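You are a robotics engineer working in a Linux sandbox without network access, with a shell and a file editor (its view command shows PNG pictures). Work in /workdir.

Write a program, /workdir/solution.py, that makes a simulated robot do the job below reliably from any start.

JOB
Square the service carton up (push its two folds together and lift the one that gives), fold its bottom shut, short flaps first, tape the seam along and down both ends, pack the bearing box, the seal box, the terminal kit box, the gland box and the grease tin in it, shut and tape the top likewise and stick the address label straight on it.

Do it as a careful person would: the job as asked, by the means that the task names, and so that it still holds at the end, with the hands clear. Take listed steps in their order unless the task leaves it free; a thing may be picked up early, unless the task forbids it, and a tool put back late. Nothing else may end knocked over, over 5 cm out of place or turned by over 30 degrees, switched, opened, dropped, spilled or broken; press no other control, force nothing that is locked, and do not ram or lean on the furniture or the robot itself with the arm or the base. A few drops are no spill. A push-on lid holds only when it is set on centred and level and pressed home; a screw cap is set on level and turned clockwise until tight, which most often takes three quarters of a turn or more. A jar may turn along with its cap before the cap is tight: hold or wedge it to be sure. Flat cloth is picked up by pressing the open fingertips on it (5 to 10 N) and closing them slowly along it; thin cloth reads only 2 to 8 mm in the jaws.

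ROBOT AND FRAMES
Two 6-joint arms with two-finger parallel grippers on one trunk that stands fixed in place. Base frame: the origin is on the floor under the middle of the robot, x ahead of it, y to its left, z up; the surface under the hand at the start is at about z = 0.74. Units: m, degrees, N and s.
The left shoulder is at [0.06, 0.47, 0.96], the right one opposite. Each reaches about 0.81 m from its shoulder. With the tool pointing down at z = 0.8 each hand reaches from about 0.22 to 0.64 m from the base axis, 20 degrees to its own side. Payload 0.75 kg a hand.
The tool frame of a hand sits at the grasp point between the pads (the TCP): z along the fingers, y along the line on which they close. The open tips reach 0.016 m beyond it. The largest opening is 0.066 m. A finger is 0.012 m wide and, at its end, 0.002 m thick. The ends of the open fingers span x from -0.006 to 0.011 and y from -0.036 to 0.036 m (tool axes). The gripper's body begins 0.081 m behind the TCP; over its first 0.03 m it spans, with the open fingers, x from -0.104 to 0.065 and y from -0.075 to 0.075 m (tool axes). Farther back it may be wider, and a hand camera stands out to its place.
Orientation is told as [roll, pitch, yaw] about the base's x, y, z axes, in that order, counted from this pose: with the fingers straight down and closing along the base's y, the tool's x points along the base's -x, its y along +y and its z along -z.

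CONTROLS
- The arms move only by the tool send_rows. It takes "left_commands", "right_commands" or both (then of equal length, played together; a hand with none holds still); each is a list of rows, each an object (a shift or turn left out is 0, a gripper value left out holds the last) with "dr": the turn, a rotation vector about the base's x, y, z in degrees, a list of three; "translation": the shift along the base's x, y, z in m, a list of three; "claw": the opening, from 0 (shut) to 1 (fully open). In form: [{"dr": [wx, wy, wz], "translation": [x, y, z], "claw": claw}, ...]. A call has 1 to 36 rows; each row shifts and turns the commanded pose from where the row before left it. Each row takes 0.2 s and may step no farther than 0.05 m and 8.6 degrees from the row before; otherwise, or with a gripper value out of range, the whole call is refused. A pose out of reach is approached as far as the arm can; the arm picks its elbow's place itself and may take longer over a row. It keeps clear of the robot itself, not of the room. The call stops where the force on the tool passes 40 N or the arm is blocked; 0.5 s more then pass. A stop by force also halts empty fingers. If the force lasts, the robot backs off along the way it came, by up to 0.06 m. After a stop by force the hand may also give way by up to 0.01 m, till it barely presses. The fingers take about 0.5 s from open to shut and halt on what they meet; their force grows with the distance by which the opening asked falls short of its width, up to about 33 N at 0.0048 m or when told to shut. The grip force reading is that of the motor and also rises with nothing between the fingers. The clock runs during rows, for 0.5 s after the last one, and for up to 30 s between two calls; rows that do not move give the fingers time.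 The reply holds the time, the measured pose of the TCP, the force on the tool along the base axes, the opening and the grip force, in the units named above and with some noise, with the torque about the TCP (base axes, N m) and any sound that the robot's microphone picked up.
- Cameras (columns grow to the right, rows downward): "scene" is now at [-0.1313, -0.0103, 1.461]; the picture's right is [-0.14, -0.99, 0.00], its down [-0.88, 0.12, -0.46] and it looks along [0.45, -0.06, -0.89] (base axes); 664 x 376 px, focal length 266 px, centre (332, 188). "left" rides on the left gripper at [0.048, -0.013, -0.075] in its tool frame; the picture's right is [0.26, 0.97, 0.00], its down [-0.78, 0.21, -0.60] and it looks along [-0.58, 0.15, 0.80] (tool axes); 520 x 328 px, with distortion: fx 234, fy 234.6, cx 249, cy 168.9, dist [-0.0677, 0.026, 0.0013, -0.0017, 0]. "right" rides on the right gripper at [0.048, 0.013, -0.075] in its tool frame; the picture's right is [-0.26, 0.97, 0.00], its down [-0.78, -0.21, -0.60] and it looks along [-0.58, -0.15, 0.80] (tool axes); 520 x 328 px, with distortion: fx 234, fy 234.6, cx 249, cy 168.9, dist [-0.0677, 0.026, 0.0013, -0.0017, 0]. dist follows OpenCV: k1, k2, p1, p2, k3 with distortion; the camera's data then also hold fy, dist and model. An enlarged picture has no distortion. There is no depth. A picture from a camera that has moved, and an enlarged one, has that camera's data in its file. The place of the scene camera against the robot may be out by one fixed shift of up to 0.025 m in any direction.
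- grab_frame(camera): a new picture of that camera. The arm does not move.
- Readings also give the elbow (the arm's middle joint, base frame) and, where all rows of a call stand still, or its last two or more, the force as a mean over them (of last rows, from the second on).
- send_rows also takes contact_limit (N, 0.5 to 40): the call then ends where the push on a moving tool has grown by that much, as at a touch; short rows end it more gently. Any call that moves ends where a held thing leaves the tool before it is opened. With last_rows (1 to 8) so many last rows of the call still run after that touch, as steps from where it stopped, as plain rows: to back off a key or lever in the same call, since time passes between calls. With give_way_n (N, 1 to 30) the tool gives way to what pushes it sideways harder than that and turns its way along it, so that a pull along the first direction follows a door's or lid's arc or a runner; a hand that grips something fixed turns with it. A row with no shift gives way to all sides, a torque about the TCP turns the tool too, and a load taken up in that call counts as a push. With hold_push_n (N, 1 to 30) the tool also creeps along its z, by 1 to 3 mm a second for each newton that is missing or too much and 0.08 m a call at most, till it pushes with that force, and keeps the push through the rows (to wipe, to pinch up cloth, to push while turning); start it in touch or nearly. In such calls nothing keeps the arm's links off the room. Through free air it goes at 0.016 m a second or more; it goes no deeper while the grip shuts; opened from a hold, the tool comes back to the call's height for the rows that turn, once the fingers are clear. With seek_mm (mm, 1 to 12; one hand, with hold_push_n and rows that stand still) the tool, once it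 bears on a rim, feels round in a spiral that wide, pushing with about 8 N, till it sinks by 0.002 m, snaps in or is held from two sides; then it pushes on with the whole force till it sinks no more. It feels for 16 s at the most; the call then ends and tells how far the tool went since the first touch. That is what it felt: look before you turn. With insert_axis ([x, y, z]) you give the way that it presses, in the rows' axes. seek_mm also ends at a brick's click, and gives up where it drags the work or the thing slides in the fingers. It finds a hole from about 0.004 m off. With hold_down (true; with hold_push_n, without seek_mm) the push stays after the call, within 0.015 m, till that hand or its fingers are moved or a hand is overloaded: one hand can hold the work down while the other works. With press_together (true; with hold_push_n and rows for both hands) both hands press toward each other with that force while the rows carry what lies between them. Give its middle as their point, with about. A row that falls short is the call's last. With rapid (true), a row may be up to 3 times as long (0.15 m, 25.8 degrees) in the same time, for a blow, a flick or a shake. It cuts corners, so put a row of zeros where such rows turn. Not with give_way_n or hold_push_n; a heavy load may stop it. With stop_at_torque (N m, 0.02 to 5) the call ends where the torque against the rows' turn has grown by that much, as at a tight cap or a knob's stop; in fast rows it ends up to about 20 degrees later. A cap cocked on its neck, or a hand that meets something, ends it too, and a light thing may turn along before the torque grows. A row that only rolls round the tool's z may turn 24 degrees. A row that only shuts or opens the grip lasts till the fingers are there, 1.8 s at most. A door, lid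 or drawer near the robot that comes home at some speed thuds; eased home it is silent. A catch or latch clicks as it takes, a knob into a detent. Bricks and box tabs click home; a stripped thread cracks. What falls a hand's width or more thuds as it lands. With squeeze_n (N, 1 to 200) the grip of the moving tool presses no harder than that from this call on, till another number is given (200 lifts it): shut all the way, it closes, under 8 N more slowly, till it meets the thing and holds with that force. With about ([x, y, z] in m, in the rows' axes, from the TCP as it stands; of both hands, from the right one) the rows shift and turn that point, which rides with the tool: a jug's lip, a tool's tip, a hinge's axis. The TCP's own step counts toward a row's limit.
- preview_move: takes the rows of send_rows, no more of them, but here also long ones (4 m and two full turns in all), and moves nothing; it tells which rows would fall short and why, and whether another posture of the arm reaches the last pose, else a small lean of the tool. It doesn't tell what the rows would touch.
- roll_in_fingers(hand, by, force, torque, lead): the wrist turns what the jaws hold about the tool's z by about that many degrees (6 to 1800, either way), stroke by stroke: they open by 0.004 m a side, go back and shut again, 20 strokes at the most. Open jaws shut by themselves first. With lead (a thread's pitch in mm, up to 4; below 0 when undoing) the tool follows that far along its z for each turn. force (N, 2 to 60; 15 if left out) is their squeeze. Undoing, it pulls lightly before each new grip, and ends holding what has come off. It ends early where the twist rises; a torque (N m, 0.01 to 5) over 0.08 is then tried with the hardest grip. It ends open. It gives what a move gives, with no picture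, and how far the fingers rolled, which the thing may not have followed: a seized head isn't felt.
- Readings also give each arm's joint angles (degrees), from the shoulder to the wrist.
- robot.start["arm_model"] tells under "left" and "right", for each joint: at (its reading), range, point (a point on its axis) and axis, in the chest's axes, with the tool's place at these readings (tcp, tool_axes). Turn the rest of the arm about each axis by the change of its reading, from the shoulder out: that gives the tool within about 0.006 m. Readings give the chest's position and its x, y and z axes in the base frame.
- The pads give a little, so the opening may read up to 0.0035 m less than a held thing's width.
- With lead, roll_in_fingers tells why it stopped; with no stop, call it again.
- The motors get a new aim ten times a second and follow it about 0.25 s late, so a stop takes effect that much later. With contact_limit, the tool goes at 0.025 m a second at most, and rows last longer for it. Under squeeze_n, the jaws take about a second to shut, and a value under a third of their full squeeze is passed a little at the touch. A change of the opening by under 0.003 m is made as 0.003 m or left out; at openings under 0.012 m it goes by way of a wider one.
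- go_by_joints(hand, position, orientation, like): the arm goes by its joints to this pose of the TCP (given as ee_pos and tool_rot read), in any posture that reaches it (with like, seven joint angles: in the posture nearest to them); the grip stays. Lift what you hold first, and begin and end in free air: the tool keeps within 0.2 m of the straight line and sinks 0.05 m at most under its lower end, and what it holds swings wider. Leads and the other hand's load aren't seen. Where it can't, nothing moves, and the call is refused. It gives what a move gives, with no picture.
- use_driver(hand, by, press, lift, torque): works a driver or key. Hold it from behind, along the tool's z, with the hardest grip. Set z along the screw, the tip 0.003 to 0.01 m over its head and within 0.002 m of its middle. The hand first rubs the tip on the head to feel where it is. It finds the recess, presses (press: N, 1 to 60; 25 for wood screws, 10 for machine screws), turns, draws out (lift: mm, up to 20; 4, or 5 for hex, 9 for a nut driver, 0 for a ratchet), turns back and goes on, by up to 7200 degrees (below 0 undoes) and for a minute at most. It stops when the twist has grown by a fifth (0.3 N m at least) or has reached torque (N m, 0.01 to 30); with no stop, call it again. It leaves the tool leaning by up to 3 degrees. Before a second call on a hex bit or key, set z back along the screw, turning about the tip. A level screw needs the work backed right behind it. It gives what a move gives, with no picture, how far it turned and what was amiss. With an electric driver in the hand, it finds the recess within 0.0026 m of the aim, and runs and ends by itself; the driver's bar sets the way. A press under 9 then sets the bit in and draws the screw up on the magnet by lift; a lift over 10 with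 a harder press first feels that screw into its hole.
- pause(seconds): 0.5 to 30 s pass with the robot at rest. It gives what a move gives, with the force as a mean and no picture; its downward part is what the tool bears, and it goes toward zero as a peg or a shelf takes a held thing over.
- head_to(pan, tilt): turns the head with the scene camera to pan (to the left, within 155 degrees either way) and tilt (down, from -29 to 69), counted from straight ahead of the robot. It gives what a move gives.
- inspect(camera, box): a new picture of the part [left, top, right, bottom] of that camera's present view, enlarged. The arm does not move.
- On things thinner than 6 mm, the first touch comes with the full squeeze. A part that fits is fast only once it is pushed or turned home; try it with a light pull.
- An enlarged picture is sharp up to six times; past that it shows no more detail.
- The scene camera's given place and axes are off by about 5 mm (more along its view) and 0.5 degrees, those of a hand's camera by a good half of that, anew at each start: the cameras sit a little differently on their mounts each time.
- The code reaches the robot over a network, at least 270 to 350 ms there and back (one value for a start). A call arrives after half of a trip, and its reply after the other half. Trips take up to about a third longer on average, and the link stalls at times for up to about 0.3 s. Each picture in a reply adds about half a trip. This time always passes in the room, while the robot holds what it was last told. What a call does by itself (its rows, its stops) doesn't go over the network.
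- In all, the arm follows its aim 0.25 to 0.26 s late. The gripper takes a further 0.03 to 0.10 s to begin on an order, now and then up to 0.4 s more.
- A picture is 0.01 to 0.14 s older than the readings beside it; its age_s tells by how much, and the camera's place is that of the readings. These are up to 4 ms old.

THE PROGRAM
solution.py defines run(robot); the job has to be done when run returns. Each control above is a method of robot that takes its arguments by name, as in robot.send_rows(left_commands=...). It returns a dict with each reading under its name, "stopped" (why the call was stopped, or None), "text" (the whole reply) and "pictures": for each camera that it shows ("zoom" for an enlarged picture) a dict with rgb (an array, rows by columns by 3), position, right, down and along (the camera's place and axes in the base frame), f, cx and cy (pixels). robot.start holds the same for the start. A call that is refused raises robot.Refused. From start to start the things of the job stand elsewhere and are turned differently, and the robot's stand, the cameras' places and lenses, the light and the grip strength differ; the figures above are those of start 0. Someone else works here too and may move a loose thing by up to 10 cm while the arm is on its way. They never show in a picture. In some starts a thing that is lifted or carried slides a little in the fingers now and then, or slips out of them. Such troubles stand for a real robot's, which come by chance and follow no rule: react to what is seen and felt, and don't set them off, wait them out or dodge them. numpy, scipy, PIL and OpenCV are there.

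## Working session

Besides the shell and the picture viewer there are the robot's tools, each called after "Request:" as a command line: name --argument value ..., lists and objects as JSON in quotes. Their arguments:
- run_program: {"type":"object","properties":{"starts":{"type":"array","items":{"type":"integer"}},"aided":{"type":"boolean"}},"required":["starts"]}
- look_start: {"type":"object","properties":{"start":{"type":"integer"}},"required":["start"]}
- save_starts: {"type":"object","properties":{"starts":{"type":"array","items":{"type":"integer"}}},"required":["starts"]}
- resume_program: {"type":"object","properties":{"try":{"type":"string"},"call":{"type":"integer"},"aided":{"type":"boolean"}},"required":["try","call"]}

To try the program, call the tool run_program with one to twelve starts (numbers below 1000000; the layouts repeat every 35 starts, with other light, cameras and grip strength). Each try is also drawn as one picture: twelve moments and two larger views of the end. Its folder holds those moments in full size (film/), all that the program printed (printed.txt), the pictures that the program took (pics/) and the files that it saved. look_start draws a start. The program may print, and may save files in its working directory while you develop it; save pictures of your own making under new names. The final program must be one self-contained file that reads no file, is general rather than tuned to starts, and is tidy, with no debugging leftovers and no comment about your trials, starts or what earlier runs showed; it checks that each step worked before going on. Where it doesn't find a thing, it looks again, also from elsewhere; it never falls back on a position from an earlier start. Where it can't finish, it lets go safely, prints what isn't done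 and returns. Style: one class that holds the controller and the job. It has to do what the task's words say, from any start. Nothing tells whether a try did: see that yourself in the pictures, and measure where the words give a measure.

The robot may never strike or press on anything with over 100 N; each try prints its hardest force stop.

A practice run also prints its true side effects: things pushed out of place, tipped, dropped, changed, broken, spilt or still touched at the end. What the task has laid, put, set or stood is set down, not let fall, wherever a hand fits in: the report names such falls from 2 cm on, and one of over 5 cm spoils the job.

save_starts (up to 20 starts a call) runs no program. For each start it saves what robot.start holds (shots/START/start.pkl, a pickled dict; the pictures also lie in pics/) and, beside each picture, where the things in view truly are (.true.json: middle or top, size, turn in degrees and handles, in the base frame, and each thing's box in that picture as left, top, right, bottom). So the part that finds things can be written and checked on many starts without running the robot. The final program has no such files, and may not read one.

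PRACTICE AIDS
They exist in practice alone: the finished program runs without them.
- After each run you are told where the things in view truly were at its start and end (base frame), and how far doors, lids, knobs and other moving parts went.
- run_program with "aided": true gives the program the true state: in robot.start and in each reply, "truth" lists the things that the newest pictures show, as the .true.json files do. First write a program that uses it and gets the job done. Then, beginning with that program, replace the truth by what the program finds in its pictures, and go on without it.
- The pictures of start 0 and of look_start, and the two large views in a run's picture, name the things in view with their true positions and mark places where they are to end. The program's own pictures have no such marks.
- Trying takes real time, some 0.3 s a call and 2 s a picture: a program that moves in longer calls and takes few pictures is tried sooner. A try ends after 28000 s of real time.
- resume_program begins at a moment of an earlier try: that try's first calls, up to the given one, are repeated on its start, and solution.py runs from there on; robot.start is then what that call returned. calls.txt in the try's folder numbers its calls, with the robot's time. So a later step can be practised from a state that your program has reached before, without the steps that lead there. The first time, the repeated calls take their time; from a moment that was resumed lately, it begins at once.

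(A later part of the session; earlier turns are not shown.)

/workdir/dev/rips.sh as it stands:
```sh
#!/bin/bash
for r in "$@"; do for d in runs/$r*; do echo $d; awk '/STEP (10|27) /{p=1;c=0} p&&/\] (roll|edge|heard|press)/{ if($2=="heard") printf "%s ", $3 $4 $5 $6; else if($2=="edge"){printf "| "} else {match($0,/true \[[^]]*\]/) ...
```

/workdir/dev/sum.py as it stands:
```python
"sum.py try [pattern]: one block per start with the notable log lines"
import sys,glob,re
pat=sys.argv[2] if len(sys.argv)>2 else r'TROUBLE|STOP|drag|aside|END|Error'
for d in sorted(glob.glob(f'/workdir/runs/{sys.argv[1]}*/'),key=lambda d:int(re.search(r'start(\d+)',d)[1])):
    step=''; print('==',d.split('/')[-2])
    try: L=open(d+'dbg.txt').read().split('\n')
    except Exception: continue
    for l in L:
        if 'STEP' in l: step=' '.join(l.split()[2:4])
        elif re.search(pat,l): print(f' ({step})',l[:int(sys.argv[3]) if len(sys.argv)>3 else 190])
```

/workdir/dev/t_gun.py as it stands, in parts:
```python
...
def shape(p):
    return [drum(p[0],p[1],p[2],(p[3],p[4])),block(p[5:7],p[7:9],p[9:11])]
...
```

Request:
run_program --starts '[1,3,4,5,10]' --aided true

```text
start 1: the program ran to its end; ended at 1268 s after 632 calls; force stops 0; side effects: sp carton front top is still touched; picture: runs/104_start1/film.png
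truly, at the start (base frame, m): service carton middle [0.436, -0.015, 0.742], turned -88.0 degrees; bearing box middle [0.27, 0.386, 0.757], turned 71.0 degrees; service carton inside top [0.391, -0.016, 0.828], turned -88.0 degrees; seal box middle [0.282, 0.242, 0.752], turned 47.0 degrees; terminal kit box middle [0.392, 0.251, 0.758], turned 99.0 degrees; gland box middle [0.41, 0.327, 0.756], turned -100.0 degrees; grease tin middle [0.256, -0.391, 0.758], turned -98.0 degrees; address label middle [0.508, 0.214, 0.815], turned -101.0 degrees; service carton back bottom flap middle [0.348, -0.188, 0.752], turned to 0.0 degrees (shut 90.0, open 0.0); service carton front bottom flap middle [0.342, -0.018, 0.742], turned to 0.0 degrees (shut 90.0, open 0.0); service carton left bottom flap middle [0.345, 0.017, 0.749], turned to 0.0 degrees (shut 90.0, open 0.0); service carton back wall middle [0.442, -0.185, 0.752], turned to 178.0 degrees (shut 90.0, open 0.0); service carton left wall middle [0.435, 0.02, 0.749], turned to 2.0 degrees (shut 90.0, open 0.0); service carton back top flap middle [0.535, -0.182, 0.752], turned to 0.0 degrees (shut 90.0, open 0.0); service carton front top flap middle [0.53, -0.012, 0.742], turned to 0.0 degrees (shut 90.0, open 0.0); service carton left top flap middle [0.525, 0.023, 0.749], turned to 0.0 degrees (shut 90.0, open 0.0)
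truly, at the end (base frame, m): service carton middle [0.385, -0.089, 0.792], turned -155.0 degrees; bearing box middle [0.368, 0.033, 0.765], turned 116.0 degrees; service carton inside top [0.348, -0.01, 0.749], turned -155.0 degrees; seal box middle [0.282, 0.242, 0.752], turned 47.0 degrees; terminal kit box middle [0.392, 0.251, 0.758], turned 99.0 degrees; gland box middle [0.41, 0.327, 0.756], turned -100.0 degrees; grease tin middle [0.256, -0.391, 0.758], turned -98.0 degrees; address label middle [0.508, 0.214, 0.815], turned -101.0 degrees; service carton front top flap middle [0.397, -0.117, 0.874], turned to -43.5 degrees (shut 90.0, open 0.0); service carton left top flap middle [0.456, 0.039, 0.883], turned to -0.0 degrees (shut 90.0, open 0.0); service carton front bottom flap middle [0.366, -0.049, 0.742], turned to 89.5 degrees (shut 90.0, open 0.0); service carton left wall middle [0.456, 0.04, 0.793], turned to 87.7 degrees (shut 90.0, open 0.0); service carton right top flap middle [0.235, -0.064, 0.883], turned to 0.1 degrees (shut 90.0, open 0.0); service carton left bottom flap middle [0.417, 0.02, 0.746], turned to 89.7 degrees (shut 90.0, open 0.0); service carton right wall middle [0.235, -0.063, 0.793], turned to 87.7 degrees (shut 90.0, open 0.0); service carton right bottom flap middle [0.273, -0.043, 0.746], turned to 89.7 degrees (shut 90.0, open 0.0)
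truly, parts that move: service carton back bottom flap turns from 90 (shut) to 0 (open) degrees: 0 at the start, 0 to 90.3 on the way, 89.5 at the end; service carton front bottom flap turns from 90 (shut) to 0 (open) degrees: 0 at the start, -0.3 to 90.4 on the way, 89.5 at the end; service carton left bottom flap turns from 90 (shut) to 0 (open) degrees: 0 at the start, -39 to 152.1 on the way, 89.7 at the end; service carton back wall turns from 90 (shut) to 0 (open) degrees: 178 at the start, 45 to 178 on the way, 92.3 at the end; service carton left wall turns from 90 (shut) to 0 (open) degrees: 2 at the start, 2 to 135 on the way, 87.7 at the end; service carton back top flap turns from 90 (shut) to 0 (open) degrees: 0 at the start, -28.5 to 2.3 on the way, -6.6 at the end; service carton front top flap turns from 90 (shut) to 0 (open) degrees: 0 at the start, -74.2 to 4.7 on the way, -43.5 at the end; service carton left top flap turns from 90 (shut) to 0 (open) degrees: 0 at the start, 0 to 0 on the way, -0 at the end
TROUBLE 16 pack_bearings the bearing box does not lie in its place
TROUBLE 16 pack_bearings the bearing box cannot be picked up

start 3: the program ran to its end; ended at 290 s after 130 calls; force stops 4, the hardest at 50 N; side effects: none; picture: runs/104_start3/film.png
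truly, at the start (base frame, m): service carton middle [0.383, -0.044, 0.742], turned -78.0 degrees; bearing box middle [0.301, 0.198, 0.757], turned -79.0 degrees; service carton inside top [0.34, -0.054, 0.828], turned -78.0 degrees; seal box middle [0.471, 0.362, 0.752], turned 91.0 degrees; terminal kit box middle [0.399, 0.159, 0.758], turned 70.0 degrees; gland box middle [0.325, 0.336, 0.756], turned -97.0 degrees; grease tin middle [0.258, -0.345, 0.758], turned -90.0 degrees; address label middle [0.568, 0.11, 0.815], turned -59.0 degrees; service carton front bottom flap middle [0.292, -0.064, 0.742], turned to 0.0 degrees (shut 90.0, open 0.0); service carton left bottom flap middle [0.288, -0.029, 0.749], turned to 0.0 degrees (shut 90.0, open 0.0); service carton left wall middle [0.376, -0.01, 0.749], turned to 2.0 degrees (shut 90.0, open 0.0); service carton back bottom flap middle [0.328, -0.23, 0.752], turned to 0.0 degrees (shut 90.0, open 0.0); service carton back wall middle [0.42, -0.21, 0.752], turned to 178.0 degrees (shut 90.0, open 0.0); service carton front top flap middle [0.475, -0.024, 0.742], turned to 0.0 degrees (shut 90.0, open 0.0); service carton left top flap middle [0.463, 0.009, 0.749], turned to 0.0 degrees (shut 90.0, open 0.0); service carton back top flap middle [0.511, -0.19, 0.752], turned to 0.0 degrees (shut 90.0, open 0.0)
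truly, at the end (base frame, m): service carton middle [0.329, -0.02, 0.742], turned -91.0 degrees; bearing box middle [0.301, 0.198, 0.757], turned -79.0 degrees; service carton inside top [0.284, -0.019, 0.828], turned -91.0 degrees; terminal kit box middle [0.399, 0.159, 0.758], turned 70.0 degrees; gland box middle [0.325, 0.336, 0.756], turned -97.0 degrees; grease tin middle [0.233, -0.35, 0.758], turned -75.0 degrees; address label middle [0.568, 0.11, 0.815], turned -59.0 degrees; service carton right wall middle [0.326, -0.225, 0.745], turned to 2.0 degrees (shut 90.0, open 0.0); service carton right bottom flap middle [0.236, -0.224, 0.745], turned to 0.0 degrees (shut 90.0, open 0.0); service carton left wall middle [0.33, 0.015, 0.749], turned to 2.0 degrees (shut 90.0, open 0.0); service carton left bottom flap middle [0.24, 0.016, 0.749], turned to 0.0 degrees (shut 90.0, open 0.0); service carton back wall middle [0.327, -0.19, 0.752], turned to 178.0 degrees (shut 90.0, open 0.0); service carton back bottom flap middle [0.233, -0.189, 0.752], turned to -0.0 degrees (shut 90.0, open 0.0); service carton front bottom flap middle [0.235, -0.019, 0.742], turned to 0.1 degrees (shut 90.0, open 0.0); service carton right top flap middle [0.416, -0.226, 0.745], turned to -0.0 degrees (shut 90.0, open 0.0); service carton left top flap middle [0.42, 0.014, 0.749], turned to 0.0 degrees (shut 90.0, open 0.0)
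truly, parts that move: service carton front bottom flap turns from 90 (shut) to 0 (open) degrees: 0 at the start, 0 to 0.1 on the way, 0.1 at the end; service carton left bottom flap turns from 90 (shut) to 0 (open) degrees: 0 at the start, 0 to 0 on the way, 0 at the end; service carton left wall turns from 90 (shut) to 0 (open) degrees: 2 at the start, 2 to 2 on the way, 2 at the end; service carton back bottom flap turns from 90 (shut) to 0 (open) degrees: 0 at the start, 0 to 0 on the way, -0 at the end; service carton back wall turns from 90 (shut) to 0 (open) degrees: 178 at the start, 178 to 178 on the way, 178 at the end; service carton front top flap turns from 90 (shut) to 0 (open) degrees: 0 at the start, 0 to 0 on the way, 0 at the end; service carton left top flap turns from 90 (shut) to 0 (open) degrees: 0 at the start, 0 to 0 on the way, 0 at the end; service carton back top flap turns from 90 (shut) to 0 (open) degrees: 0 at the start, 0 to 0 on the way, 0 at the end
TROUBLE 2 square_up a move was cut short (stopped in row 2 (right hand): the force on the tool passed its limit at 50 N (the readings are from after the stop); the commanded pose is now the measured one)
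TROUBLE 2 square_up a move was cut short (stopped in row 2 (right hand): the force on the tool passed its limit at 43 N (the readings are from after the stop); the commanded pose is now the measured one)

start 4: the program ran to its end; ended at 1278 s after 633 calls; force stops 1, the hardest at 40 N; side effects: sp carton front top is still touched; picture: runs/104_start4/film.png
truly, at the start (base frame, m): service carton middle [0.403, 0.017, 0.742], turned -98.0 degrees; bearing box middle [0.237, 0.078, 0.757], turned 92.0 degrees; service carton inside top [0.359, 0.024, 0.828], turned -98.0 degrees; seal box middle [0.306, 0.234, 0.752], turned 57.0 degrees; terminal kit box middle [0.421, 0.223, 0.758], turned 55.0 degrees; gland box middle [0.389, 0.332, 0.756], turned -64.0 degrees; grease tin middle [0.282, -0.336, 0.758], turned -59.0 degrees; address label middle [0.566, 0.184, 0.815], turned -82.0 degrees; parcel tape roll middle [0.44, 0.465, 0.764], turned -90.0 degrees; label feeder middle [0.592, 0.188, 0.777], turned -82.0 degrees; service carton back bottom flap middle [0.286, -0.138, 0.752], turned to 0.0 degrees (shut 90.0, open 0.0); service carton left bottom flap middle [0.319, 0.065, 0.749], turned to 0.0 degrees (shut 90.0, open 0.0); service carton front bottom flap middle [0.31, 0.03, 0.742], turned to 0.0 degrees (shut 90.0, open 0.0); service carton left wall middle [0.408, 0.052, 0.749], turned to 2.0 degrees (shut 90.0, open 0.0); service carton back wall middle [0.379, -0.151, 0.752], turned to 178.0 degrees (shut 90.0, open 0.0); service carton left top flap middle [0.497, 0.039, 0.749], turned to 0.0 degrees (shut 90.0, open 0.0)
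truly, at the end (base frame, m): service carton middle [0.395, -0.09, 0.797], turned -156.0 degrees; bearing box middle [0.375, 0.034, 0.765], turned -155.0 degrees; service carton inside top [0.36, -0.012, 0.75], turned -156.0 degrees; seal box middle [0.306, 0.234, 0.752], turned 57.0 degrees; terminal kit box middle [0.421, 0.223, 0.758], turned 55.0 degrees; gland box middle [0.389, 0.332, 0.756], turned -64.0 degrees; grease tin middle [0.282, -0.336, 0.758], turned -59.0 degrees; address label middle [0.566, 0.184, 0.815], turned -82.0 degrees; service carton front top flap middle [0.407, -0.115, 0.88], turned to -43.7 degrees (shut 90.0, open 0.0); service carton left top flap middle [0.466, 0.04, 0.885], turned to 0.6 degrees (shut 90.0, open 0.0); service carton front bottom flap middle [0.378, -0.052, 0.745], turned to 89.1 degrees (shut 90.0, open 0.0); service carton right top flap middle [0.245, -0.06, 0.885], turned to 0.0 degrees (shut 90.0, open 0.0); service carton left wall middle [0.467, 0.038, 0.795], turned to 87.7 degrees (shut 90.0, open 0.0); service carton left bottom flap middle [0.429, 0.017, 0.748], turned to 89.7 degrees (shut 90.0, open 0.0); service carton right wall middle [0.245, -0.062, 0.795], turned to 87.7 degrees (shut 90.0, open 0.0); service carton right bottom flap middle [0.285, -0.045, 0.748], turned to 89.7 degrees (shut 90.0, open 0.0)
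truly, parts that move: service carton back bottom flap turns from 90 (shut) to 0 (open) degrees: 0 at the start, 0 to 90.3 on the way, 89.5 at the end; service carton left bottom flap turns from 90 (shut) to 0 (open) degrees: 0 at the start, -37.3 to 151.7 on the way, 89.7 at the end; service carton front bottom flap turns from 90 (shut) to 0 (open) degrees: 0 at the start, -0.1 to 90.3 on the way, 89.1 at the end; service carton left wall turns from 90 (shut) to 0 (open) degrees: 2 at the start, 2 to 135 on the way, 87.7 at the end; service carton back wall turns from 90 (shut) to 0 (open) degrees: 178 at the start, 45 to 178 on the way, 92.3 at the end; service carton left top flap turns from 90 (shut) to 0 (open) degrees: 0 at the start, 0 to 2.2 on the way, 0.6 at the end; service carton back top flap turns from 90 (shut) to 0 (open) degrees: 0 at the start, -27.2 to 2.2 on the way, -5.8 at the end; service carton front top flap turns from 90 (shut) to 0 (open) degrees: 0 at the start, -73.3 to 1.9 on the way, -43.7 at the end
TROUBLE 16 pack_bearings the bearing box does not lie in its place
TROUBLE 16 pack_bearings the bearing box cannot be picked up

start 5: the program ran to its end; ended at 433 s after 215 calls; force stops 0; side effects: none; picture: runs/104_start5/film.png
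truly, at the start (base frame, m): service carton middle [0.438, -0.051, 0.742], turned -90.0 degrees; bearing box middle [0.411, 0.154, 0.757], turned 45.0 degrees; service carton inside top [0.393, -0.051, 0.828], turned -90.0 degrees; seal box middle [0.429, 0.295, 0.752], turned 166.0 degrees; terminal kit box middle [0.554, 0.199, 0.758], turned -22.0 degrees; gland box middle [0.598, 0.343, 0.756], turned 84.0 degrees; grease tin middle [0.47, -0.403, 0.758], turned -115.0 degrees; address label middle [0.664, 0.208, 0.815], turned -82.0 degrees; parcel tape roll middle [0.54, 0.465, 0.764], turned -90.0 degrees; service carton left bottom flap middle [0.348, -0.016, 0.749], turned to 0.0 degrees (shut 90.0, open 0.0); service carton front bottom flap middle [0.344, -0.051, 0.742], turned to 0.0 degrees (shut 90.0, open 0.0); label feeder middle [0.69, 0.211, 0.777], turned -82.0 degrees; service carton left wall middle [0.438, -0.016, 0.749], turned to 2.0 degrees (shut 90.0, open 0.0); service carton back bottom flap middle [0.344, -0.221, 0.752], turned to 0.0 degrees (shut 90.0, open 0.0); service carton left top flap middle [0.528, -0.016, 0.749], turned to 0.0 degrees (shut 90.0, open 0.0); service carton back wall middle [0.438, -0.221, 0.752], turned to 178.0 degrees (shut 90.0, open 0.0)
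truly, at the end (base frame, m): service carton middle [0.353, -0.131, 0.876], turned -33.0 degrees; bearing box middle [0.411, 0.154, 0.757], turned 45.0 degrees; service carton inside top [0.4, -0.058, 0.921], turned -33.0 degrees; seal box middle [0.429, 0.295, 0.752], turned 166.0 degrees; terminal kit box middle [0.554, 0.199, 0.758], turned -22.0 degrees; gland box middle [0.598, 0.343, 0.756], turned 84.0 degrees; grease tin middle [0.47, -0.403, 0.758], turned -115.0 degrees; address label middle [0.664, 0.208, 0.815], turned -82.0 degrees; service carton front bottom flap middle [0.353, -0.13, 0.97], turned to 0.5 degrees (shut 90.0, open 0.0); service carton right bottom flap middle [0.47, -0.101, 0.922], turned to 91.7 degrees (shut 90.0, open 0.0); service carton left bottom flap middle [0.336, -0.018, 0.922], turned to 91.9 degrees (shut 90.0, open 0.0); service carton back bottom flap middle [0.453, 0.012, 0.97], turned to 0.0 degrees (shut 90.0, open 0.0); service carton right wall middle [0.506, -0.125, 0.876], turned to 87.7 degrees (shut 90.0, open 0.0); service carton left wall middle [0.301, 0.007, 0.876], turned to 87.7 degrees (shut 90.0, open 0.0); service carton front top flap middle [0.354, -0.13, 0.783], turned to 1.4 degrees (shut 90.0, open 0.0); service carton back wall middle [0.453, 0.012, 0.876], turned to 92.3 degrees (shut 90.0, open 0.0)
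truly, parts that move: service carton left bottom flap turns from 90 (shut) to 0 (open) degrees: 0 at the start, -41.8 to 151.3 on the way, 91.9 at the end; service carton front bottom flap turns from 90 (shut) to 0 (open) degrees: 0 at the start, 0 to 2.4 on the way, 0.5 at the end; service carton left wall turns from 90 (shut) to 0 (open) degrees: 2 at the start, 2 to 135 on the way, 87.7 at the end; service carton back bottom flap turns from 90 (shut) to 0 (open) degrees: 0 at the start, 0 to 0 on the way, 0 at the end; service carton left top flap turns from 90 (shut) to 0 (open) degrees: 0 at the start, 0 to 0 on the way, 0 at the end; service carton back wall turns from 90 (shut) to 0 (open) degrees: 178 at the start, 45 to 178 on the way, 92.3 at the end; service carton front top flap turns from 90 (shut) to 0 (open) degrees: 0 at the start, 0 to 1.9 on the way, 1.4 at the end; service carton back top flap turns from 90 (shut) to 0 (open) degrees: 0 at the start, 0 to 0 on the way, 0 at the end
TROUBLE 7 fold_long_flaps a pose is out of reach
TROUBLE 7 fold_long_flaps a pose is out of reach

start 10: the program ran to its end; ended at 1854 s after 919 calls; force stops 2, the hardest at 44 N; side effects: sp carton front top is still touched; picture: runs/104_start10/film.png
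truly, at the start (base frame, m): bearing box middle [0.328, 0.156, 0.757], turned -68.0 degrees; service carton inside top [0.407, -0.087, 0.828], turned -104.0 degrees; seal box middle [0.343, 0.243, 0.752], turned -69.0 degrees; terminal kit box middle [0.448, 0.191, 0.758], turned 81.0 degrees; gland box middle [0.634, 0.267, 0.756], turned 133.0 degrees; grease tin middle [0.3, -0.436, 0.758], turned -89.0 degrees; address label middle [0.576, 0.138, 0.815], turned -95.0 degrees; service carton back bottom flap middle [0.319, -0.24, 0.752], turned to 0.0 degrees (shut 90.0, open 0.0); service carton front bottom flap middle [0.359, -0.075, 0.742], turned to 0.0 degrees (shut 90.0, open 0.0); service carton left bottom flap middle [0.371, -0.042, 0.749], turned to 0.0 degrees (shut 90.0, open 0.0); service carton back wall middle [0.411, -0.262, 0.752], turned to 178.0 degrees (shut 90.0, open 0.0); service carton left wall middle [0.459, -0.063, 0.749], turned to 2.0 degrees (shut 90.0, open 0.0); service carton back top flap middle [0.502, -0.284, 0.752], turned to 0.0 degrees (shut 90.0, open 0.0); service carton front top flap middle [0.542, -0.119, 0.742], turned to 0.0 degrees (shut 90.0, open 0.0); service carton left top flap middle [0.546, -0.084, 0.749], turned to 0.0 degrees (shut 90.0, open 0.0); parcel tape roll middle [0.49, 0.415, 0.764], turned -90.0 degrees
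truly, at the end (base frame, m): service carton middle [0.389, -0.095, 0.8], turned -155.0 degrees; bearing box middle [0.372, 0.027, 0.766], turned 24.0 degrees; service carton inside top [0.354, -0.018, 0.751], turned -155.0 degrees; seal box middle [0.343, 0.243, 0.752], turned -69.0 degrees; terminal kit box middle [0.448, 0.191, 0.758], turned 81.0 degrees; gland box middle [0.634, 0.267, 0.756], turned 133.0 degrees; grease tin middle [0.3, -0.436, 0.758], turned -89.0 degrees; address label middle [0.576, 0.138, 0.815], turned -95.0 degrees; service carton front top flap middle [0.4, -0.119, 0.883], turned to -42.8 degrees (shut 90.0, open 0.0); service carton left top flap middle [0.459, 0.037, 0.886], turned to -0.0 degrees (shut 90.0, open 0.0); service carton front bottom flap middle [0.372, -0.058, 0.746], turned to 88.5 degrees (shut 90.0, open 0.0); service carton right top flap middle [0.238, -0.066, 0.886], turned to 0.0 degrees (shut 90.0, open 0.0); service carton left wall middle [0.461, 0.033, 0.796], turned to 88.1 degrees (shut 90.0, open 0.0); service carton left bottom flap middle [0.423, 0.012, 0.749], turned to 89.7 degrees (shut 90.0, open 0.0); service carton right wall middle [0.24, -0.069, 0.796], turned to 88.1 degrees (shut 90.0, open 0.0); service carton right bottom flap middle [0.279, -0.051, 0.749], turned to 89.7 degrees (shut 90.0, open 0.0)
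truly, parts that move: service carton back bottom flap turns from 90 (shut) to 0 (open) degrees: 0 at the start, 0 to 90.4 on the way, 88.7 at the end; service carton front bottom flap turns from 90 (shut) to 0 (open) degrees: 0 at the start, 0 to 90.4 on the way, 88.5 at the end; service carton left bottom flap turns from 90 (shut) to 0 (open) degrees: 0 at the start, -36.7 to 152.1 on the way, 89.7 at the end; service carton back wall turns from 90 (shut) to 0 (open) degrees: 178 at the start, 45 to 178 on the way, 91.9 at the end; service carton left wall turns from 90 (shut) to 0 (open) degrees: 2 at the start, 2 to 135 on the way, 88.1 at the end; service carton back top flap turns from 90 (shut) to 0 (open) degrees: 0 at the start, -25.8 to 2.3 on the way, -7 at the end; service carton front top flap turns from 90 (shut) to 0 (open) degrees: 0 at the start, -72.5 to 5 on the way, -42.8 at the end; service carton left top flap turns from 90 (shut) to 0 (open) degrees: 0 at the start, 0 to 0 on the way, -0 at the end
TROUBLE 2 square_up a move was cut short (stopped in row 2 (right hand): the force on the tool passed its limit at 44 N (the readings are from after the stop); the commanded pose is now the measured one)
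TROUBLE 12 check_tape the tape has a gap
TROUBLE 16 pack_bearings the bearing box does not lie in its place
TROUBLE 16 pack_bearings the bearing box cannot be picked up
```

```bash
cd /workdir; python3 dev/sum.py 104 'TROUBLE (the|a )|STOP|drag|aside|packed|rests|\] tape \[|held \[.*[0-9]m 5' 200 | grep -v "not where it was"; dev/rips.sh 104 | cut -c1-700
```

```text
== 104_start1
 (1 make_room) [53] drag [438m -12m -87.5] [408m -12m -87.5]
 (12 check_tape) [381] tape [600m 628m 624m 461m 463m 471m 491m 497m 504m 519m 524m 536m 539m 549m 554m 482m 495m 506m]
 (16 pack_bearings) [476] STOP stopped in row 6 (left hand): the held thing left the tool; the commanded pose is now the measured one []
 (16 pack_bearings) [498] held [-0m 0m 0m -358m 317m -266m] 921m 52m [265m 386m 965m 72 1]
 (16 pack_bearings) [500] held [1m -0m 2m 634m 2.1 35m] 892m 52m [387m -9m 969m 114 6]
 (16 pack_bearings) [513] rests at 7m
 (16 pack_bearings) [524] packed bearing box [42m 36m 0] 0 -0 [368m 33m 765m 116 0]
 (16 pack_bearings) [524] TROUBLE the bearing box does not lie in its place [1672 1658]
 (16 pack_bearings) [588] aside bearing box [260m 389m 72.9] [521m 360m -103.4] [180 20 0 0 0] [90 20 0 0 0]
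 (16 pack_bearings) [631] TROUBLE the bearing box cannot be picked up [1665 1639 1627]
== 104_start3
 (1 make_room) [52] drag [382m -46m -77.9] [328m -21m -90]
 (2 square_up) [89] STOP stopped in row 2 (right hand): the force on the tool passed its limit at 48 N (the readings are from after the stop); the commanded pose is now the measured one []
 (2 square_up) [90] STOP stopped in row 2 (right hand): the force on the tool passed its limit at 50 N (the readings are from after the stop); the commanded pose is now the measured one []
 (2 square_up) [90] TROUBLE a move was cut short (stopped in row 2 (right hand): the force on the tool passed its limit at 50 N (the readings are from after the stop); the commanded pose is now the measured one) [10
 (2 square_up) [128] STOP stopped in row 2 (right hand): the force on the tool passed its limit at 48 N (the readings are from after the stop); the commanded pose is now the measured one []
 (2 square_up) [129] STOP stopped in row 2 (right hand): the force on the tool passed its limit at 43 N (the readings are from after the stop); the commanded pose is now the measured one []
 (2 square_up) [129] TROUBLE a move was cut short (stopped in row 2 (right hand): the force on the tool passed its limit at 43 N (the readings are from after the stop); the commanded pose is now the measured one) [1
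== 104_start4
 (1 make_room) [51] aside bearing box [232m 77m 92.7] [497m 320m -108.9] [90 20 0 0 0] [90 20 0 0 0]
 (1 make_room) [75] rests at 1m
 (2 square_up) [102] STOP stopped in row 2 (right hand): the force on the tool passed its limit at 40 N (the readings are from after the stop); the commanded pose is now the measured one []
 (12 check_tape) [402] tape [611m 648m 608m 459m 478m 485m 508m 515m 513m 537m 559m 559m 550m 563m 545m 418m 459m 484m]
 (16 pack_bearings) [499] held [3m -0m 6m 1077m 3.1 30m] 873m 52m [503m 316m 957m -109 4]
 (16 pack_bearings) [501] held [-1m -0m 1m 9m -302m 26m] 888m 52m [399m -10m 969m -155 6]
 (16 pack_bearings) [515] rests at 10m
 (16 pack_bearings) [526] packed bearing box [42m 36m 0] 0 -0 [375m 34m 765m -155 1]
 (16 pack_bearings) [526] TROUBLE the bearing box does not lie in its place [1672 1658]
 (16 pack_bearings) [589] aside bearing box [495m 321m 250.8] [497m 320m -108.9] [90 20 0 0 0] [90 20 0 0 0]
 (16 pack_bearings) [632] TROUBLE the bearing box cannot be picked up [1665 1639 1627]
== 104_start5
 (7 fold_long_flaps) [201] TROUBLE a pose is out of reach [1182 550]
 (7 fold_long_flaps) [214] TROUBLE a pose is out of reach [1182 550]
== 104_start10
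 (2 square_up) [73] STOP stopped in row 2 (right hand): the force on the tool passed its limit at 40 N (the readings are from after the stop); the commanded pose is now the measured one []
 (2 square_up) [74] STOP stopped in row 2 (right hand): the force on the tool passed its limit at 44 N (the readings are from after the stop); the commanded pose is now the measured one []
 (2 square_up) [74] TROUBLE a move was cut short (stopped in row 2 (right hand): the force on the tool passed its limit at 44 N (the readings are from after the stop); the commanded pose is now the measured one) [10
 (12 check_tape) [445] tape [590m 629m 625m 468m 507m 508m 525m 544m 539m 564m 565m 593m 601m 622m 622m 1004m 991m 994m]
 (12 check_tape) [445] TROUBLE the tape has a gap [1373]
 (12 check_tape) [596] tape [623m 620m 612m 438m 489m 508m 526m 526m 546m 552m 584m 579m 599m 613m 634m 372m 400m 400m]
 (16 pack_bearings) [681] aside bearing box [322m 160m 293.4] [441m 300m -114] [360 30 -20 0 0] [180 30 0 0 0]
 (16 pack_bearings) [697] aside bearing box [327m 156m 291.7] [441m 300m -114] [360 30 0 0 0] [180 30 0 0 0]
 (16 pack_bearings) [708] STOP stopped in row 5 (left hand): the held thing left the tool; the commanded pose is now the measured one []
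 (16 pack_bearings) [714] aside bearing box [329m 156m 293] [441m 300m -114] [360 30 0 0 0] [180 30 0 0 0]
 (16 pack_bearings) [736] rests at 0m
 (16 pack_bearings) [741] aside bearing box [433m 303m 66.3] [441m 300m -114] [270 20 0 0 0] [90 20 0 0 0]
 (16 pack_bearings) [763] rests at -1m
 (16 pack_bearings) [784] held [-1m -0m 3m 250m 3.2 -51m] 873m 52m [443m 300m 964m 66 4]
 (16 pack_bearings) [786] held [0m 0m 0m -113m -433m -191m] 877m 52m [390m -15m 973m 24 6]
 (16 pack_bearings) [800] rests at 8m
 (16 pack_bearings) [811] packed bearing box [42m 36m 0] 0 -0 [369m 31m 766m 24 0]
 (16 pack_bearings) [811] TROUBLE the bearing box does not lie in its place [1672 1658]
 (16 pack_bearings) [875] aside bearing box [433m 306m 66.5] [421m 300m -115.2] [270 20 0 0 0] [90 20 0 0 0]
 (16 pack_bearings) [918] TROUBLE the bearing box cannot be picked up [1665 1639 1627]
runs/104_start1
| rip (4m 4.3 w-0 h-45) rip (4m 3.9 w1 h-28) rip (4m 4.3 w0 h-7) | rip .1 rip .-0 rip .-2 rip .1 rip .-4 rip .-5 rip,rip .-3 rip .-3 rip .-3 rip .-1 | rip (4m 3.5 w-0 h-9) rip (4m 3 w-1 h-27) rip (4m 2.9 w-2 h-46) (2m 2.6 w1 h-49) (2m 2.6 w1 h-46) snap (2m 3 w-1 h-45) 
runs/104_start10
| (4m 4.4 w-4 h-47) rip (8m 3.6 w0 h-48) rip (8m 3.9 w3 h-28) (8m 4.1 w3 h-10) rip (12m 4 w3 h-11) | rip .-3 rip .-1 rip .-0 rip .1 rip,rip .-7 rip .-7 rip,rip .-8 rip .-8 rip .-7 rip .-7 | .-4 .-4 .-6 .-3 .-6 .-5 snap .-4 .-5 .-3 rip .-4 rip .-3 .-2 rip .-1 .-5 .-6 .-10 snap 
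| (4m 4.1 w1 h-47) rip (8m 3.4 w4 h-51) rip (8m 3.6 w1 h-30) rip (8m 3.7 w4 h-13) | rip .-2 rip .-1 rip .-0 rip .-0 rip .0 rip .-3 rip .-5 rip,rip .-4 rip .-2 rip .-3 | rip (4m 4.6 w-2 h-7) rip (4m 4.4 w-4 h-28) rip (4m 4 w-2 h-45) (2m 3.4 w-7 h-45) (2m 3.1 w-5 h-47) snap (2m 2.9 w-5 h-44) 
runs/104_start3
runs/104_start4
| (4m 3.6 w4 h-44) rip (8m 3.2 w3 h-50) rip (8m 3.6 w4 h-30) (8m 3.1 w5 h-12) rip (12m 2.7 w5 h-10) | rip .1 rip .1 rip .0 rip .-1 rip rip .-2 rip .-5 rip .-2 rip,rip .-2 rip .-4 rip .-4 | rip (4m 3.6 w-7 h-10) rip (4m 3.4 w-8 h-28) rip (4m 3.1 w-9 h-50) (2m 2.4 w-8 h-50) (2m 2.4 w-7 h-47) snap (2m 2.6 w-8 h-45) 
runs/104_start5
```

```bash
cd /workdir; awk '/STEP 2 /,0' runs/104_start3/dbg.txt | cut -c1-200 | head -24; echo; awk '/STEP 2 /,/STEP 3/' runs/104_start10/dbg.txt | cut -c1-200 | head -12; echo;  awk '/STEP 5 /,0' runs/104_start5/dbg.txt | cut -c1-200 | tail -12; cat dev/show.py
```

```text
[70] STEP 2 square_up t 189.5
[73] carton [329m -21m -91.3] 634m | [329m -20m 742m -91 0]
[89] STOP stopped in row 2 (right hand): the force on the tool passed its limit at 48 N (the readings are from after the stop); the commanded pose is now the measured one []
[90] STOP stopped in row 2 (right hand): the force on the tool passed its limit at 50 N (the readings are from after the stop); the commanded pose is now the measured one []
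[90] TROUBLE a move was cut short (stopped in row 2 (right hand): the force on the tool passed its limit at 50 N (the readings are from after the stop); the commanded pose is now the measured one) [10
[91] STEP 1 make_room t 221.4
[103] carton [328m -21m -91.2] [618m 919m 966m] | [329m -20m 742m -91 0]
[109] tape gun [596m -508m -15.3] 717m 977m | [477m -420m 769m -15 0]
[109] plan -36m 59m platform:14m grease tin:12m tape gun:10m
[109] site [350m -40m -28] []
[109] STEP 2 square_up t 258.2
[112] carton [329m -21m -91.4] 620m | [329m -20m 742m -91 0]
[128] STOP stopped in row 2 (right hand): the force on the tool passed its limit at 48 N (the readings are from after the stop); the commanded pose is now the measured one []
[129] STOP stopped in row 2 (right hand): the force on the tool passed its limit at 43 N (the readings are from after the stop); the commanded pose is now the measured one []
[129] TROUBLE a move was cut short (stopped in row 2 (right hand): the force on the tool passed its limit at 43 N (the readings are from after the stop); the commanded pose is now the measured one) [1

[54] STEP 2 square_up t 161.7
[57] carton [453m -96m -102.8] 742m | [450m -97m 742m -104 0] rw=2
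[73] STOP stopped in row 2 (right hand): the force on the tool passed its limit at 40 N (the readings are from after the stop); the commanded pose is now the measured one []
[74] STOP stopped in row 2 (right hand): the force on the tool passed its limit at 44 N (the readings are from after the stop); the commanded pose is now the measured one []
[74] TROUBLE a move was cut short (stopped in row 2 (right hand): the force on the tool passed its limit at 44 N (the readings are from after the stop); the commanded pose is now the measured one) [10
[75] STEP 1 make_room t 198.6
[87] carton [451m -94m -103] [797m 955m 966m] | [450m -97m 742m -104 0] rw=2
[89]   seen gland box 830m [629m 272m 133.1] [634m 267m 756m 133 0]
[93] tape gun [644m -503m 10] 622m 971m | [491m -482m 769m 10 0]
[93] plan -18m 20m address label:7m grease tin:8m
[93] site [350m -50m -28] []
[93] STEP 2 square_up t 237.7

[150] STEP 5 fold_short_bottom_flaps t 316.1
[166] short 90 | lag 2 -1 -2; 1 4 4; | [396m -51m 921m -91 90] lb=88 rb=97 rw=88
[173] short 120 | lag 2 -2 2; -2 1 6; | [397m -51m 921m -91 90] lb=128 rb=130 rw=89
[180] short | lag 2 2 -0; 1 -2 3; | [396m -52m 921m -91 90] lb=151 rb=151 rw=89
[189] carton [398m -55m -91.2 89.7 89.4 -1098m 2] [545m 590m 708m] | [397m -52m 921m -91 90] lb=92 rb=92 rw=88
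[189] STEP 6 turn_lengthwise t 386.6
[201] carton [403m -61m -32.7 90.2 89.2 -804m 268m] [309m 706m 810m] | [400m -58m 921m -33 90] ft=1 lb=92 rb=92 rw=88
[201] STEP 7 fold_long_flaps t 414.8
[201] TROUBLE a pose is out of reach [1182 550]
[202] STEP 7 fold_long_flaps t 414.8
[214] carton [404m -61m -32.6] [371m 726m 823m] | [400m -58m 921m -33 90] ft=1 lb=92 rb=92 rw=88
[214] TROUBLE a pose is out of reach [1182 550]
"show.py try from to [out]: the logged calls, and a montage of their pictures"
import sys; sys.path.insert(0,'/workdir/dev')
import harness,numpy as np,cv2
L=harness.load(sys.argv[1]); ims=[]; r=lambda v,n=3:np.round(v,n).tolist(); quiet='-q' in sys.argv; cols=int(sys.argv[4]) if len(sys.argv)>4 and sys.argv[4].isdigit() else 3
for i in range(int(sys.argv[2]),min(int(sys.argv[3])+1,len(L))):
    name,kw,rep=L[i]
    if isinstance(rep,str): print(i,name,rep); continue
    for c,p in harness.unpack(rep)['pictures'].items():
        if name in('inspect','grab_frame'): im=cv2.resize(p['rgb'][:,:,::-1],(520,300)); cv2.putText(im,f'{i}',(4,16),0,.55,(0,0,255),2); ims.append(im)
    if name=='send_rows' and not quiet: print(i,*[f"{h[0]} {len(kw[h+'_commands'])} p{r(rep[h+'_ee_pos'])} F{r(rep[h+'_ft_force'],0)} q{r(rep[h+'_joint angles'],0)}" for h in('left','right') if h+'_commands' in kw],rep['stopped'] and rep['stopped'][:40])
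if ims:
    ims=ims[-12:]
    while len(ims)%cols: ims.append(ims[0]*0)
    cv2.imwrite('/workdir/dev/v.png',np.vstack([np.hstack(ims[i:i+cols]) for i in range(0,len(ims),cols)]))
```

```bash
cd /workdir; python3 dev/show.py 104_start3 80 90 | cut -c1-260; grep -h "calibrated" runs/104_start*/dbg.txt | cut -c1-60; grep -h "site" runs/104_start5/dbg.txt; awk '/STEP 10 /,/STEP 11/' runs/104_start10/dbg.txt | sed -n '33,62p' | cut -c1-140;  python3 dev/show.py 104_start1 510 524 -q
```

```text
80 l 2 p[0.294, 0.114, 0.792] F[1.0, -1.0, 5.0] q[60.0, 25.0, 0.0, 113.0, -14.0, 31.0, -21.0] r 2 p[0.285, -0.307, 0.797] F[2.0, 0.0, 4.0] q[24.0, 8.0, 0.0, 144.0, 41.0, 26.0, -12.0] None
81 l 2 p[0.294, 0.114, 0.781] F[2.0, -1.0, 5.0] q[60.0, 26.0, 0.0, 113.0, -15.0, 29.0, -20.0] r 2 p[0.285, -0.306, 0.785] F[3.0, -0.0, 3.0] q[24.0, 10.0, 0.0, 144.0, 45.0, 24.0, -16.0] None
82 l 2 p[0.293, 0.112, 0.778] F[-2.0, 3.0, 3.0] q[60.0, 27.0, 0.0, 113.0, -15.0, 28.0, -20.0] None
83 l 2 p[0.293, 0.115, 0.777] F[5.0, -9.0, -5.0] q[60.0, 27.0, 0.0, 113.0, -14.0, 28.0, -21.0] r 2 p[0.285, -0.307, 0.785] F[3.0, 2.0, -4.0] q[24.0, 10.0, 0.0, 144.0, 45.0, 24.0, -17.0] None
84 l 2 p[0.294, 0.115, 0.77] F[1.0, -0.0, 5.0] q[60.0, 28.0, 0.0, 113.0, -16.0, 27.0, -20.0] r 2 p[0.284, -0.308, 0.778] F[2.0, 0.0, 4.0] q[24.0, 12.0, 0.0, 144.0, 48.0, 22.0, -20.0] None
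85 l 2 p[0.293, 0.115, 0.762] F[-1.0, 1.0, 4.0] q[60.0, 29.0, 0.0, 113.0, -16.0, 26.0, -19.0] r 2 p[0.284, -0.308, 0.771] F[-1.0, -0.0, 4.0] q[24.0, 13.0, 0.0, 144.0, 51.0, 22.0, -23.0] None
86 l 2 p[0.292, 0.115, 0.757] F[-1.0, 2.0, 4.0] q[60.0, 30.0, 0.0, 113.0, -16.0, 26.0, -19.0] r 2 p[0.284, -0.308, 0.767] F[0.0, -0.0, 4.0] q[24.0, 14.0, 0.0, 144.0, 53.0, 21.0, -25.0] None
87 l 2 p[0.292, 0.116, 0.756] F[-4.0, 8.0, 11.0] q[60.0, 30.0, 0.0, 113.0, -16.0, 26.0, -19.0] r 2 p[0.283, -0.309, 0.762] F[-3.0, -1.0, 5.0] q[24.0, 16.0, 0.0, 144.0, 54.0, 20.0, -27.0] None
88 l 2 p[0.292, 0.116, 0.756] F[-8.0, 12.0, 20.0] q[60.0, 30.0, 0.0, 113.0, -16.0, 26.0, -18.0] r 2 p[0.284, -0.309, 0.761] F[-9.0, -7.0, 19.0] q[24.0, 16.0, 0.0, 144.0, 57.0, 20.0, -29.0] None
89 l 2 p[0.292, 0.116, 0.756] F[-2.0, -0.0, 5.0] q[60.0, 30.0, 0.0, 113.0, -16.0, 26.0, -18.0] r 2 p[0.284, -0.309, 0.761] F[-2.0, -2.0, 6.0] q[23.0, 16.0, 0.0, 144.0, 58.0, 21.0, -30.0] stopped in row 2 (right hand): the force
90 l 2 p[0.294, 0.114, 0.756] F[-0.0, -1.0, 2.0] q[60.0, 30.0, 0.0, 113.0, -17.0, 25.0, -17.0] r 2 p[0.284, -0.309, 0.761] F[-2.0, -0.0, 7.0] q[23.0, 16.0, 0.0, 144.0, 59.0, 21.0, -30.0] stopped in row 2 (right hand): the force
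[47] calibrated [438m -12m -87.5] 226m [700m 880m 860m 940m 
[48] calibrated [452m -94m -103] 246m [720m 870m 910m 730m 8
[46] calibrated [382m -46m -77.9] 218m [650m 920m 900m 810m 
[45] calibrated [400m 17m -97.5] 222m [710m 900m 830m 780m 7
[45] calibrated [437m -52m -89.9] 298m [650m 920m 820m 770m 
[51] site [373m -50m -28] []
[127] site [373m -50m -28] []
[364] roll 6m 7.2 mine [-102m 2m 2m] p33 true [-91m -7m 12m] p29 [355m -57m -26] lag [2m -2m 6m] F13 op22.1
[365] heard rip
[366] roll 7m 6.5 mine [-120m -0m 0m] p28 true [-112m -7m 13m] p23 [355m -57m -26] lag [2m 0m 7m] F12 op22.1
[368] tape gun [1m -0m 0m 62m -753m -3.5] 161m | [125m 47m 1016m -25 91]
[372] edge mine [-142m -1m -7m] p19 true [-132m -2m 4m] p15 [355m -57m -26] lag [-1m 1m -1m] F7 op21.8
[375] roll 4m -4.3 mine [-108m -2m 1m] p16 true [-98m -4m 13m] p12 [355m -57m -26] lag [-24m 2m -7m] F11 op21.8
[378] roll 8m -3 mine [-105m -1m 1m] p15 true [-96m -4m 12m] p12 [355m -57m -26] lag [-23m 1m -6m] F9 op21.8
[381] roll 12m -4.1 mine [-102m -1m 1m] p16 true [-92m -6m 14m] p11 [355m -57m -26] lag [-22m 1m -4m] F2 op21.8
[384] roll 16m -3.2 mine [-97m -1m 1m] p15 true [-87m -3m 13m] p11 [355m -57m -26] lag [-23m 1m -3m] F12 op21.8
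[387] roll 20m -4 mine [-93m -1m 1m] p15 true [-84m -6m 13m] p11 [355m -57m -26] lag [-23m 1m -1m] F3 op21.8
[390] roll 24m -3.4 mine [-87m -1m 1m] p15 true [-78m -5m 13m] p11 [355m -57m -26] lag [-25m 1m 1m] F6 op21.8
[392] heard snap
[393] roll 28m -2.6 mine [-85m -0m 1m] p16 true [-73m -4m 13m] p11 [355m -57m -26] lag [-23m 0m 2m] F10 op21.8
[396] roll 32m -704m mine [-80m -0m 2m] p17 true [-70m -5m 13m] p13 [355m -57m -26] lag [-24m 0m 3m] F9 op21.8
[399] roll 36m 536m mine [-79m 1m 3m] p17 true [-67m -3m 16m] p13 [355m -57m -26] lag [-21m -1m 3m] F11 op21.8
[400] heard rip
[402] roll 36m -7.7 mine [-73m -1m -3m] p16 true [-61m -4m 13m] p10 [355m -57m -26] lag [-27m 1m -7m] F4 op21.8
[403] heard rip
[405] roll 36m -11.7 mine [-67m -1m -12m] p18 true [-52m -3m 14m] p8 [355m -57m -26] lag [-33m 1m -16m] F7 op22.4
[408] roll 18m -12.2 mine [-75m 0m -22m] p24 true [-48m -2m 15m] p10 [355m -57m -26] lag [-43m -0m -18m] F8 op23.8
[409] heard rip
[411] roll 18m -11.2 mine [-72m -1m -28m] p33 true [-36m -1m 14m] p16 [353m -61m -26] lag [-46m 1m -12m] F8 op25.2
[414] roll 18m -9.5 mine [-63m -3m -34m] p40 true [-16m -5m 14m] p19 [353m -61m -26] lag [-55m 3m -6m] F9 op27.2
[417] roll 18m -10 mine [-61m -2m -37m] p46 true [-4m -6m 12m] p23 [353m -61m -26] lag [-57m 2m -3m] F9 op28.6
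[420] roll 18m -11.9 mine [-56m -1m -42m] p51 true [11m -10m 12m] p24 [353m -61m -26] lag [-62m 1m 2m] F9 op30.6
[422] away mine [-127m -2m -47m] p45 true [-67m -13m 12m] p19 [353m -61m -26] lag [-29m 2m 19m] F11 op30.3
[423] heard snap
[424] tape gun [0m -0m -0m 20m -3 325m] 223m | [149m -149m 1091m -50 78]
[426] STEP 11 put_gun_back t 824
[492] STEP 10 tape_seam t 966.3
```

View /workdir/dev/v.png

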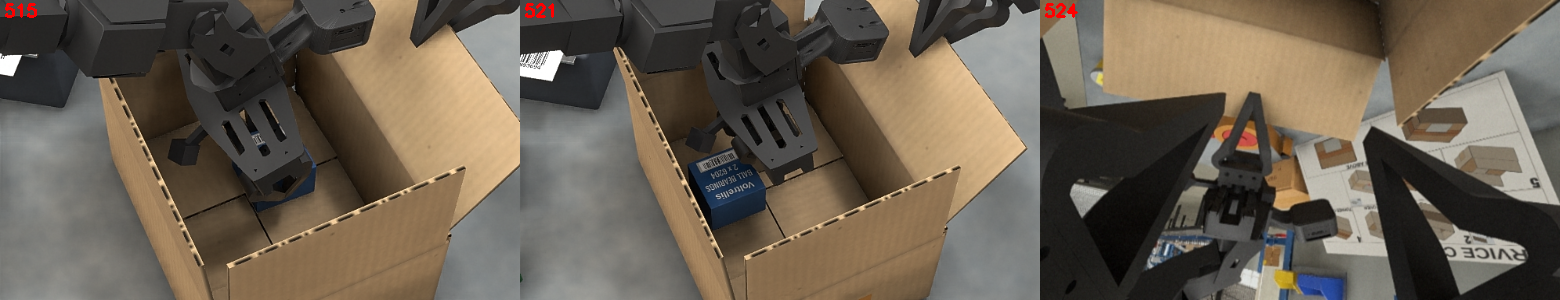

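```bash
cd /workdir; python3 - <<'E'
import cv2,glob,numpy as np
fs=sorted(glob.glob('runs/104_start10/fit_03[0-9][0-9]_tape.png'))[-5:]+sorted(glob.glob('runs/104_start1/fit_03[3-6][0-9]_tape.png'))[-3:]+sorted(glob.glob('runs/104_start4/fit_03[3-9][0-9]_tape.png'))[-2:-1]
ims=[]
for f in fs:
    im=cv2.resize(cv2.imread(f),(520,328)); cv2.putText(im,f[9:-9],(4,16),0,.55,(0,255,255),2); ims.append(im)
cv2.imwrite('dev/v.png',np.vstack([np.hstack(ims[i:i+3]) for i in range(0,9,3)]))
E
for n in 1 4 10; do awk '/STEP 9 /,/STEP 11/' runs/104_start$n/dbg.txt | grep -E "tape gun \[[-0-9]+m? [-0-9]+m? [-0-9]+m? [-0-9.m]+ |edge" | cut -c1-120 | head -9; echo; done
```

```text
[280] tape gun [3m -0m 1m -525m 3.9 -169m] 618m | [458m -306m 1039m 63 95]
[283] tape gun [0m -0m 1m -125m 422m 215m] 614m | [554m -181m 998m 148 90]
[287] edge mine [144m 0m -43m] p108 true [146m 1m -42m] p108 [348m -67m -29] lag [-2m -0m -3m] F11 op21.8
[298] tape gun [0m -0m -0m 119m 296m 1.6] 674m | [507m -153m 1082m 142 91]
[302] edge mine [110m -1m 23m] p97 true [109m -2m 23m] p98 [348m -67m -29] lag [0m 1m -2m] F6 op21.8
[319] tape gun [-0m 0m 1m -117m 151m -2.2] 609m | [443m -118m 1072m 154 89]
[335] tape gun [1m 0m 0m 104m -552m 858m] 202m | [125m 63m 1016m -30 92]
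[339] edge mine [-144m 1m -8m] p20 true [-146m 1m -9m] p19 [351m -62m -29] lag [1m -1m 0m] F9 op21.8
[360] tape gun [0m 0m -0m 1m 1029m -2.8] 652m | [138m -123m 1115m -27 91]

[296] tape gun [-0m -0m 1m -928m -872m -757m] 570m | [464m -304m 1045m 159 90]
[299] tape gun [-0m 0m -0m 149m -171m -271m] 634m | [564m -164m 999m 151 90]
[303] edge mine [141m 0m -45m] p108 true [144m 3m -45m] p108 [354m -55m -28] lag [1m -0m -1m] F12 op22.0
[319] tape gun [2m -1m -0m 187m 1.7 1.7] 703m | [517m -136m 1082m 127 92]
[323] edge mine [109m -2m 20m] p97 true [112m 0m 20m] p97 [354m -55m -28] lag [1m 2m 1m] F2 op22.0
[340] tape gun [-0m 0m 1m -88m 375m -2.4] 644m | [452m -107m 1072m 152 90]
[357] tape gun [0m 0m 0m 3m 194m 1.7] 281m | [128m 62m 1021m -27 92]
[361] edge mine [-144m 1m -7m] p20 true [-142m -4m -5m] p19 [354m -53m -28] lag [1m -1m -1m] F10 op22.0
[381] tape gun [1m 0m 0m -107m 882m -3.1] 750m | [149m -126m 1119m -25 91]

[307] tape gun [-0m -1m -2m -2m -1.4 -1276m] 645m | [460m -306m 1043m 169 90]
[310] tape gun [-0m 0m -0m 46m -121m -85m] 645m | [564m -169m 999m 150 91]
[314] edge mine [141m 0m -46m] p108 true [146m -1m -48m] p108 [351m -63m -26] lag [1m -0m -0m] F21 op21.8
[331] tape gun [2m -0m -0m 397m 1.3 1.5] 720m | [514m -144m 1083m 124 93]
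[335] edge mine [110m -1m 23m] p97 true [113m -2m 22m] p96 [351m -63m -26] lag [0m 1m -2m] F10 op21.8
[352] tape gun [-0m 0m 0m 52m -156m -1.7] 685m | [450m -112m 1074m 147 91]
[368] tape gun [1m -0m 0m 62m -753m -3.5] 161m | [125m 47m 1016m -25 91]
[372] edge mine [-142m -1m -7m] p19 true [-132m -2m 4m] p15 [355m -57m -26] lag [-1m 1m -1m] F7 op21.8
[424] tape gun [0m -0m -0m 20m -3 325m] 223m | [149m -149m 1091m -50 78]
Traceback (most recent call last):
  File "<stdin>", line 6, in <module>
ValueError: all the input array dimensions except for the concatenation axis must match exactly, but along dimension 1, the array at index 0 has size 1560 and the array at index 2 has size 1040
```

View /workdir/dev/v.png

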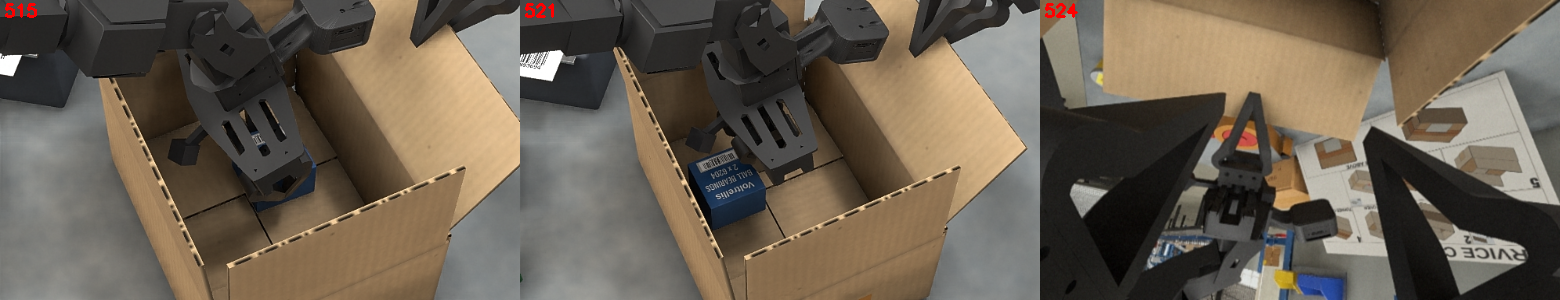

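```bash
cd /workdir; cat > dev/mont.py <<'E'
"mont.py cols files...: montage -> dev/v.png"
import sys,cv2,numpy as np
c=int(sys.argv[1]); ims=[]
for f in sys.argv[2:]:
    im=cv2.imread(f); h=300; im=cv2.resize(im,(1500//c,int(im.shape[0]*1500/c/im.shape[1]))); cv2.putText(im,f.replace('runs/','')[:34],(4,16),0,.5,(0,255,255),2); ims.append(im)
H=max(i.shape[0] for i in ims); ims=[np.pad(i,((0,H-i.shape[0]),(0,0),(0,0))) for i in ims]
while len(ims)%c: ims.append(ims[0]*0)
cv2.imwrite('/workdir/dev/v.png',np.vstack([np.hstack(ims[i:i+c]) for i in range(0,len(ims),c)]))
E
python3 dev/mont.py 3 runs/104_start10/fit_0{331,352,368}_tape.png runs/104_start1/fit_0{335,360}_tape.png runs/104_start4/fit_0357_tape.png
```

```text
(no output)
```

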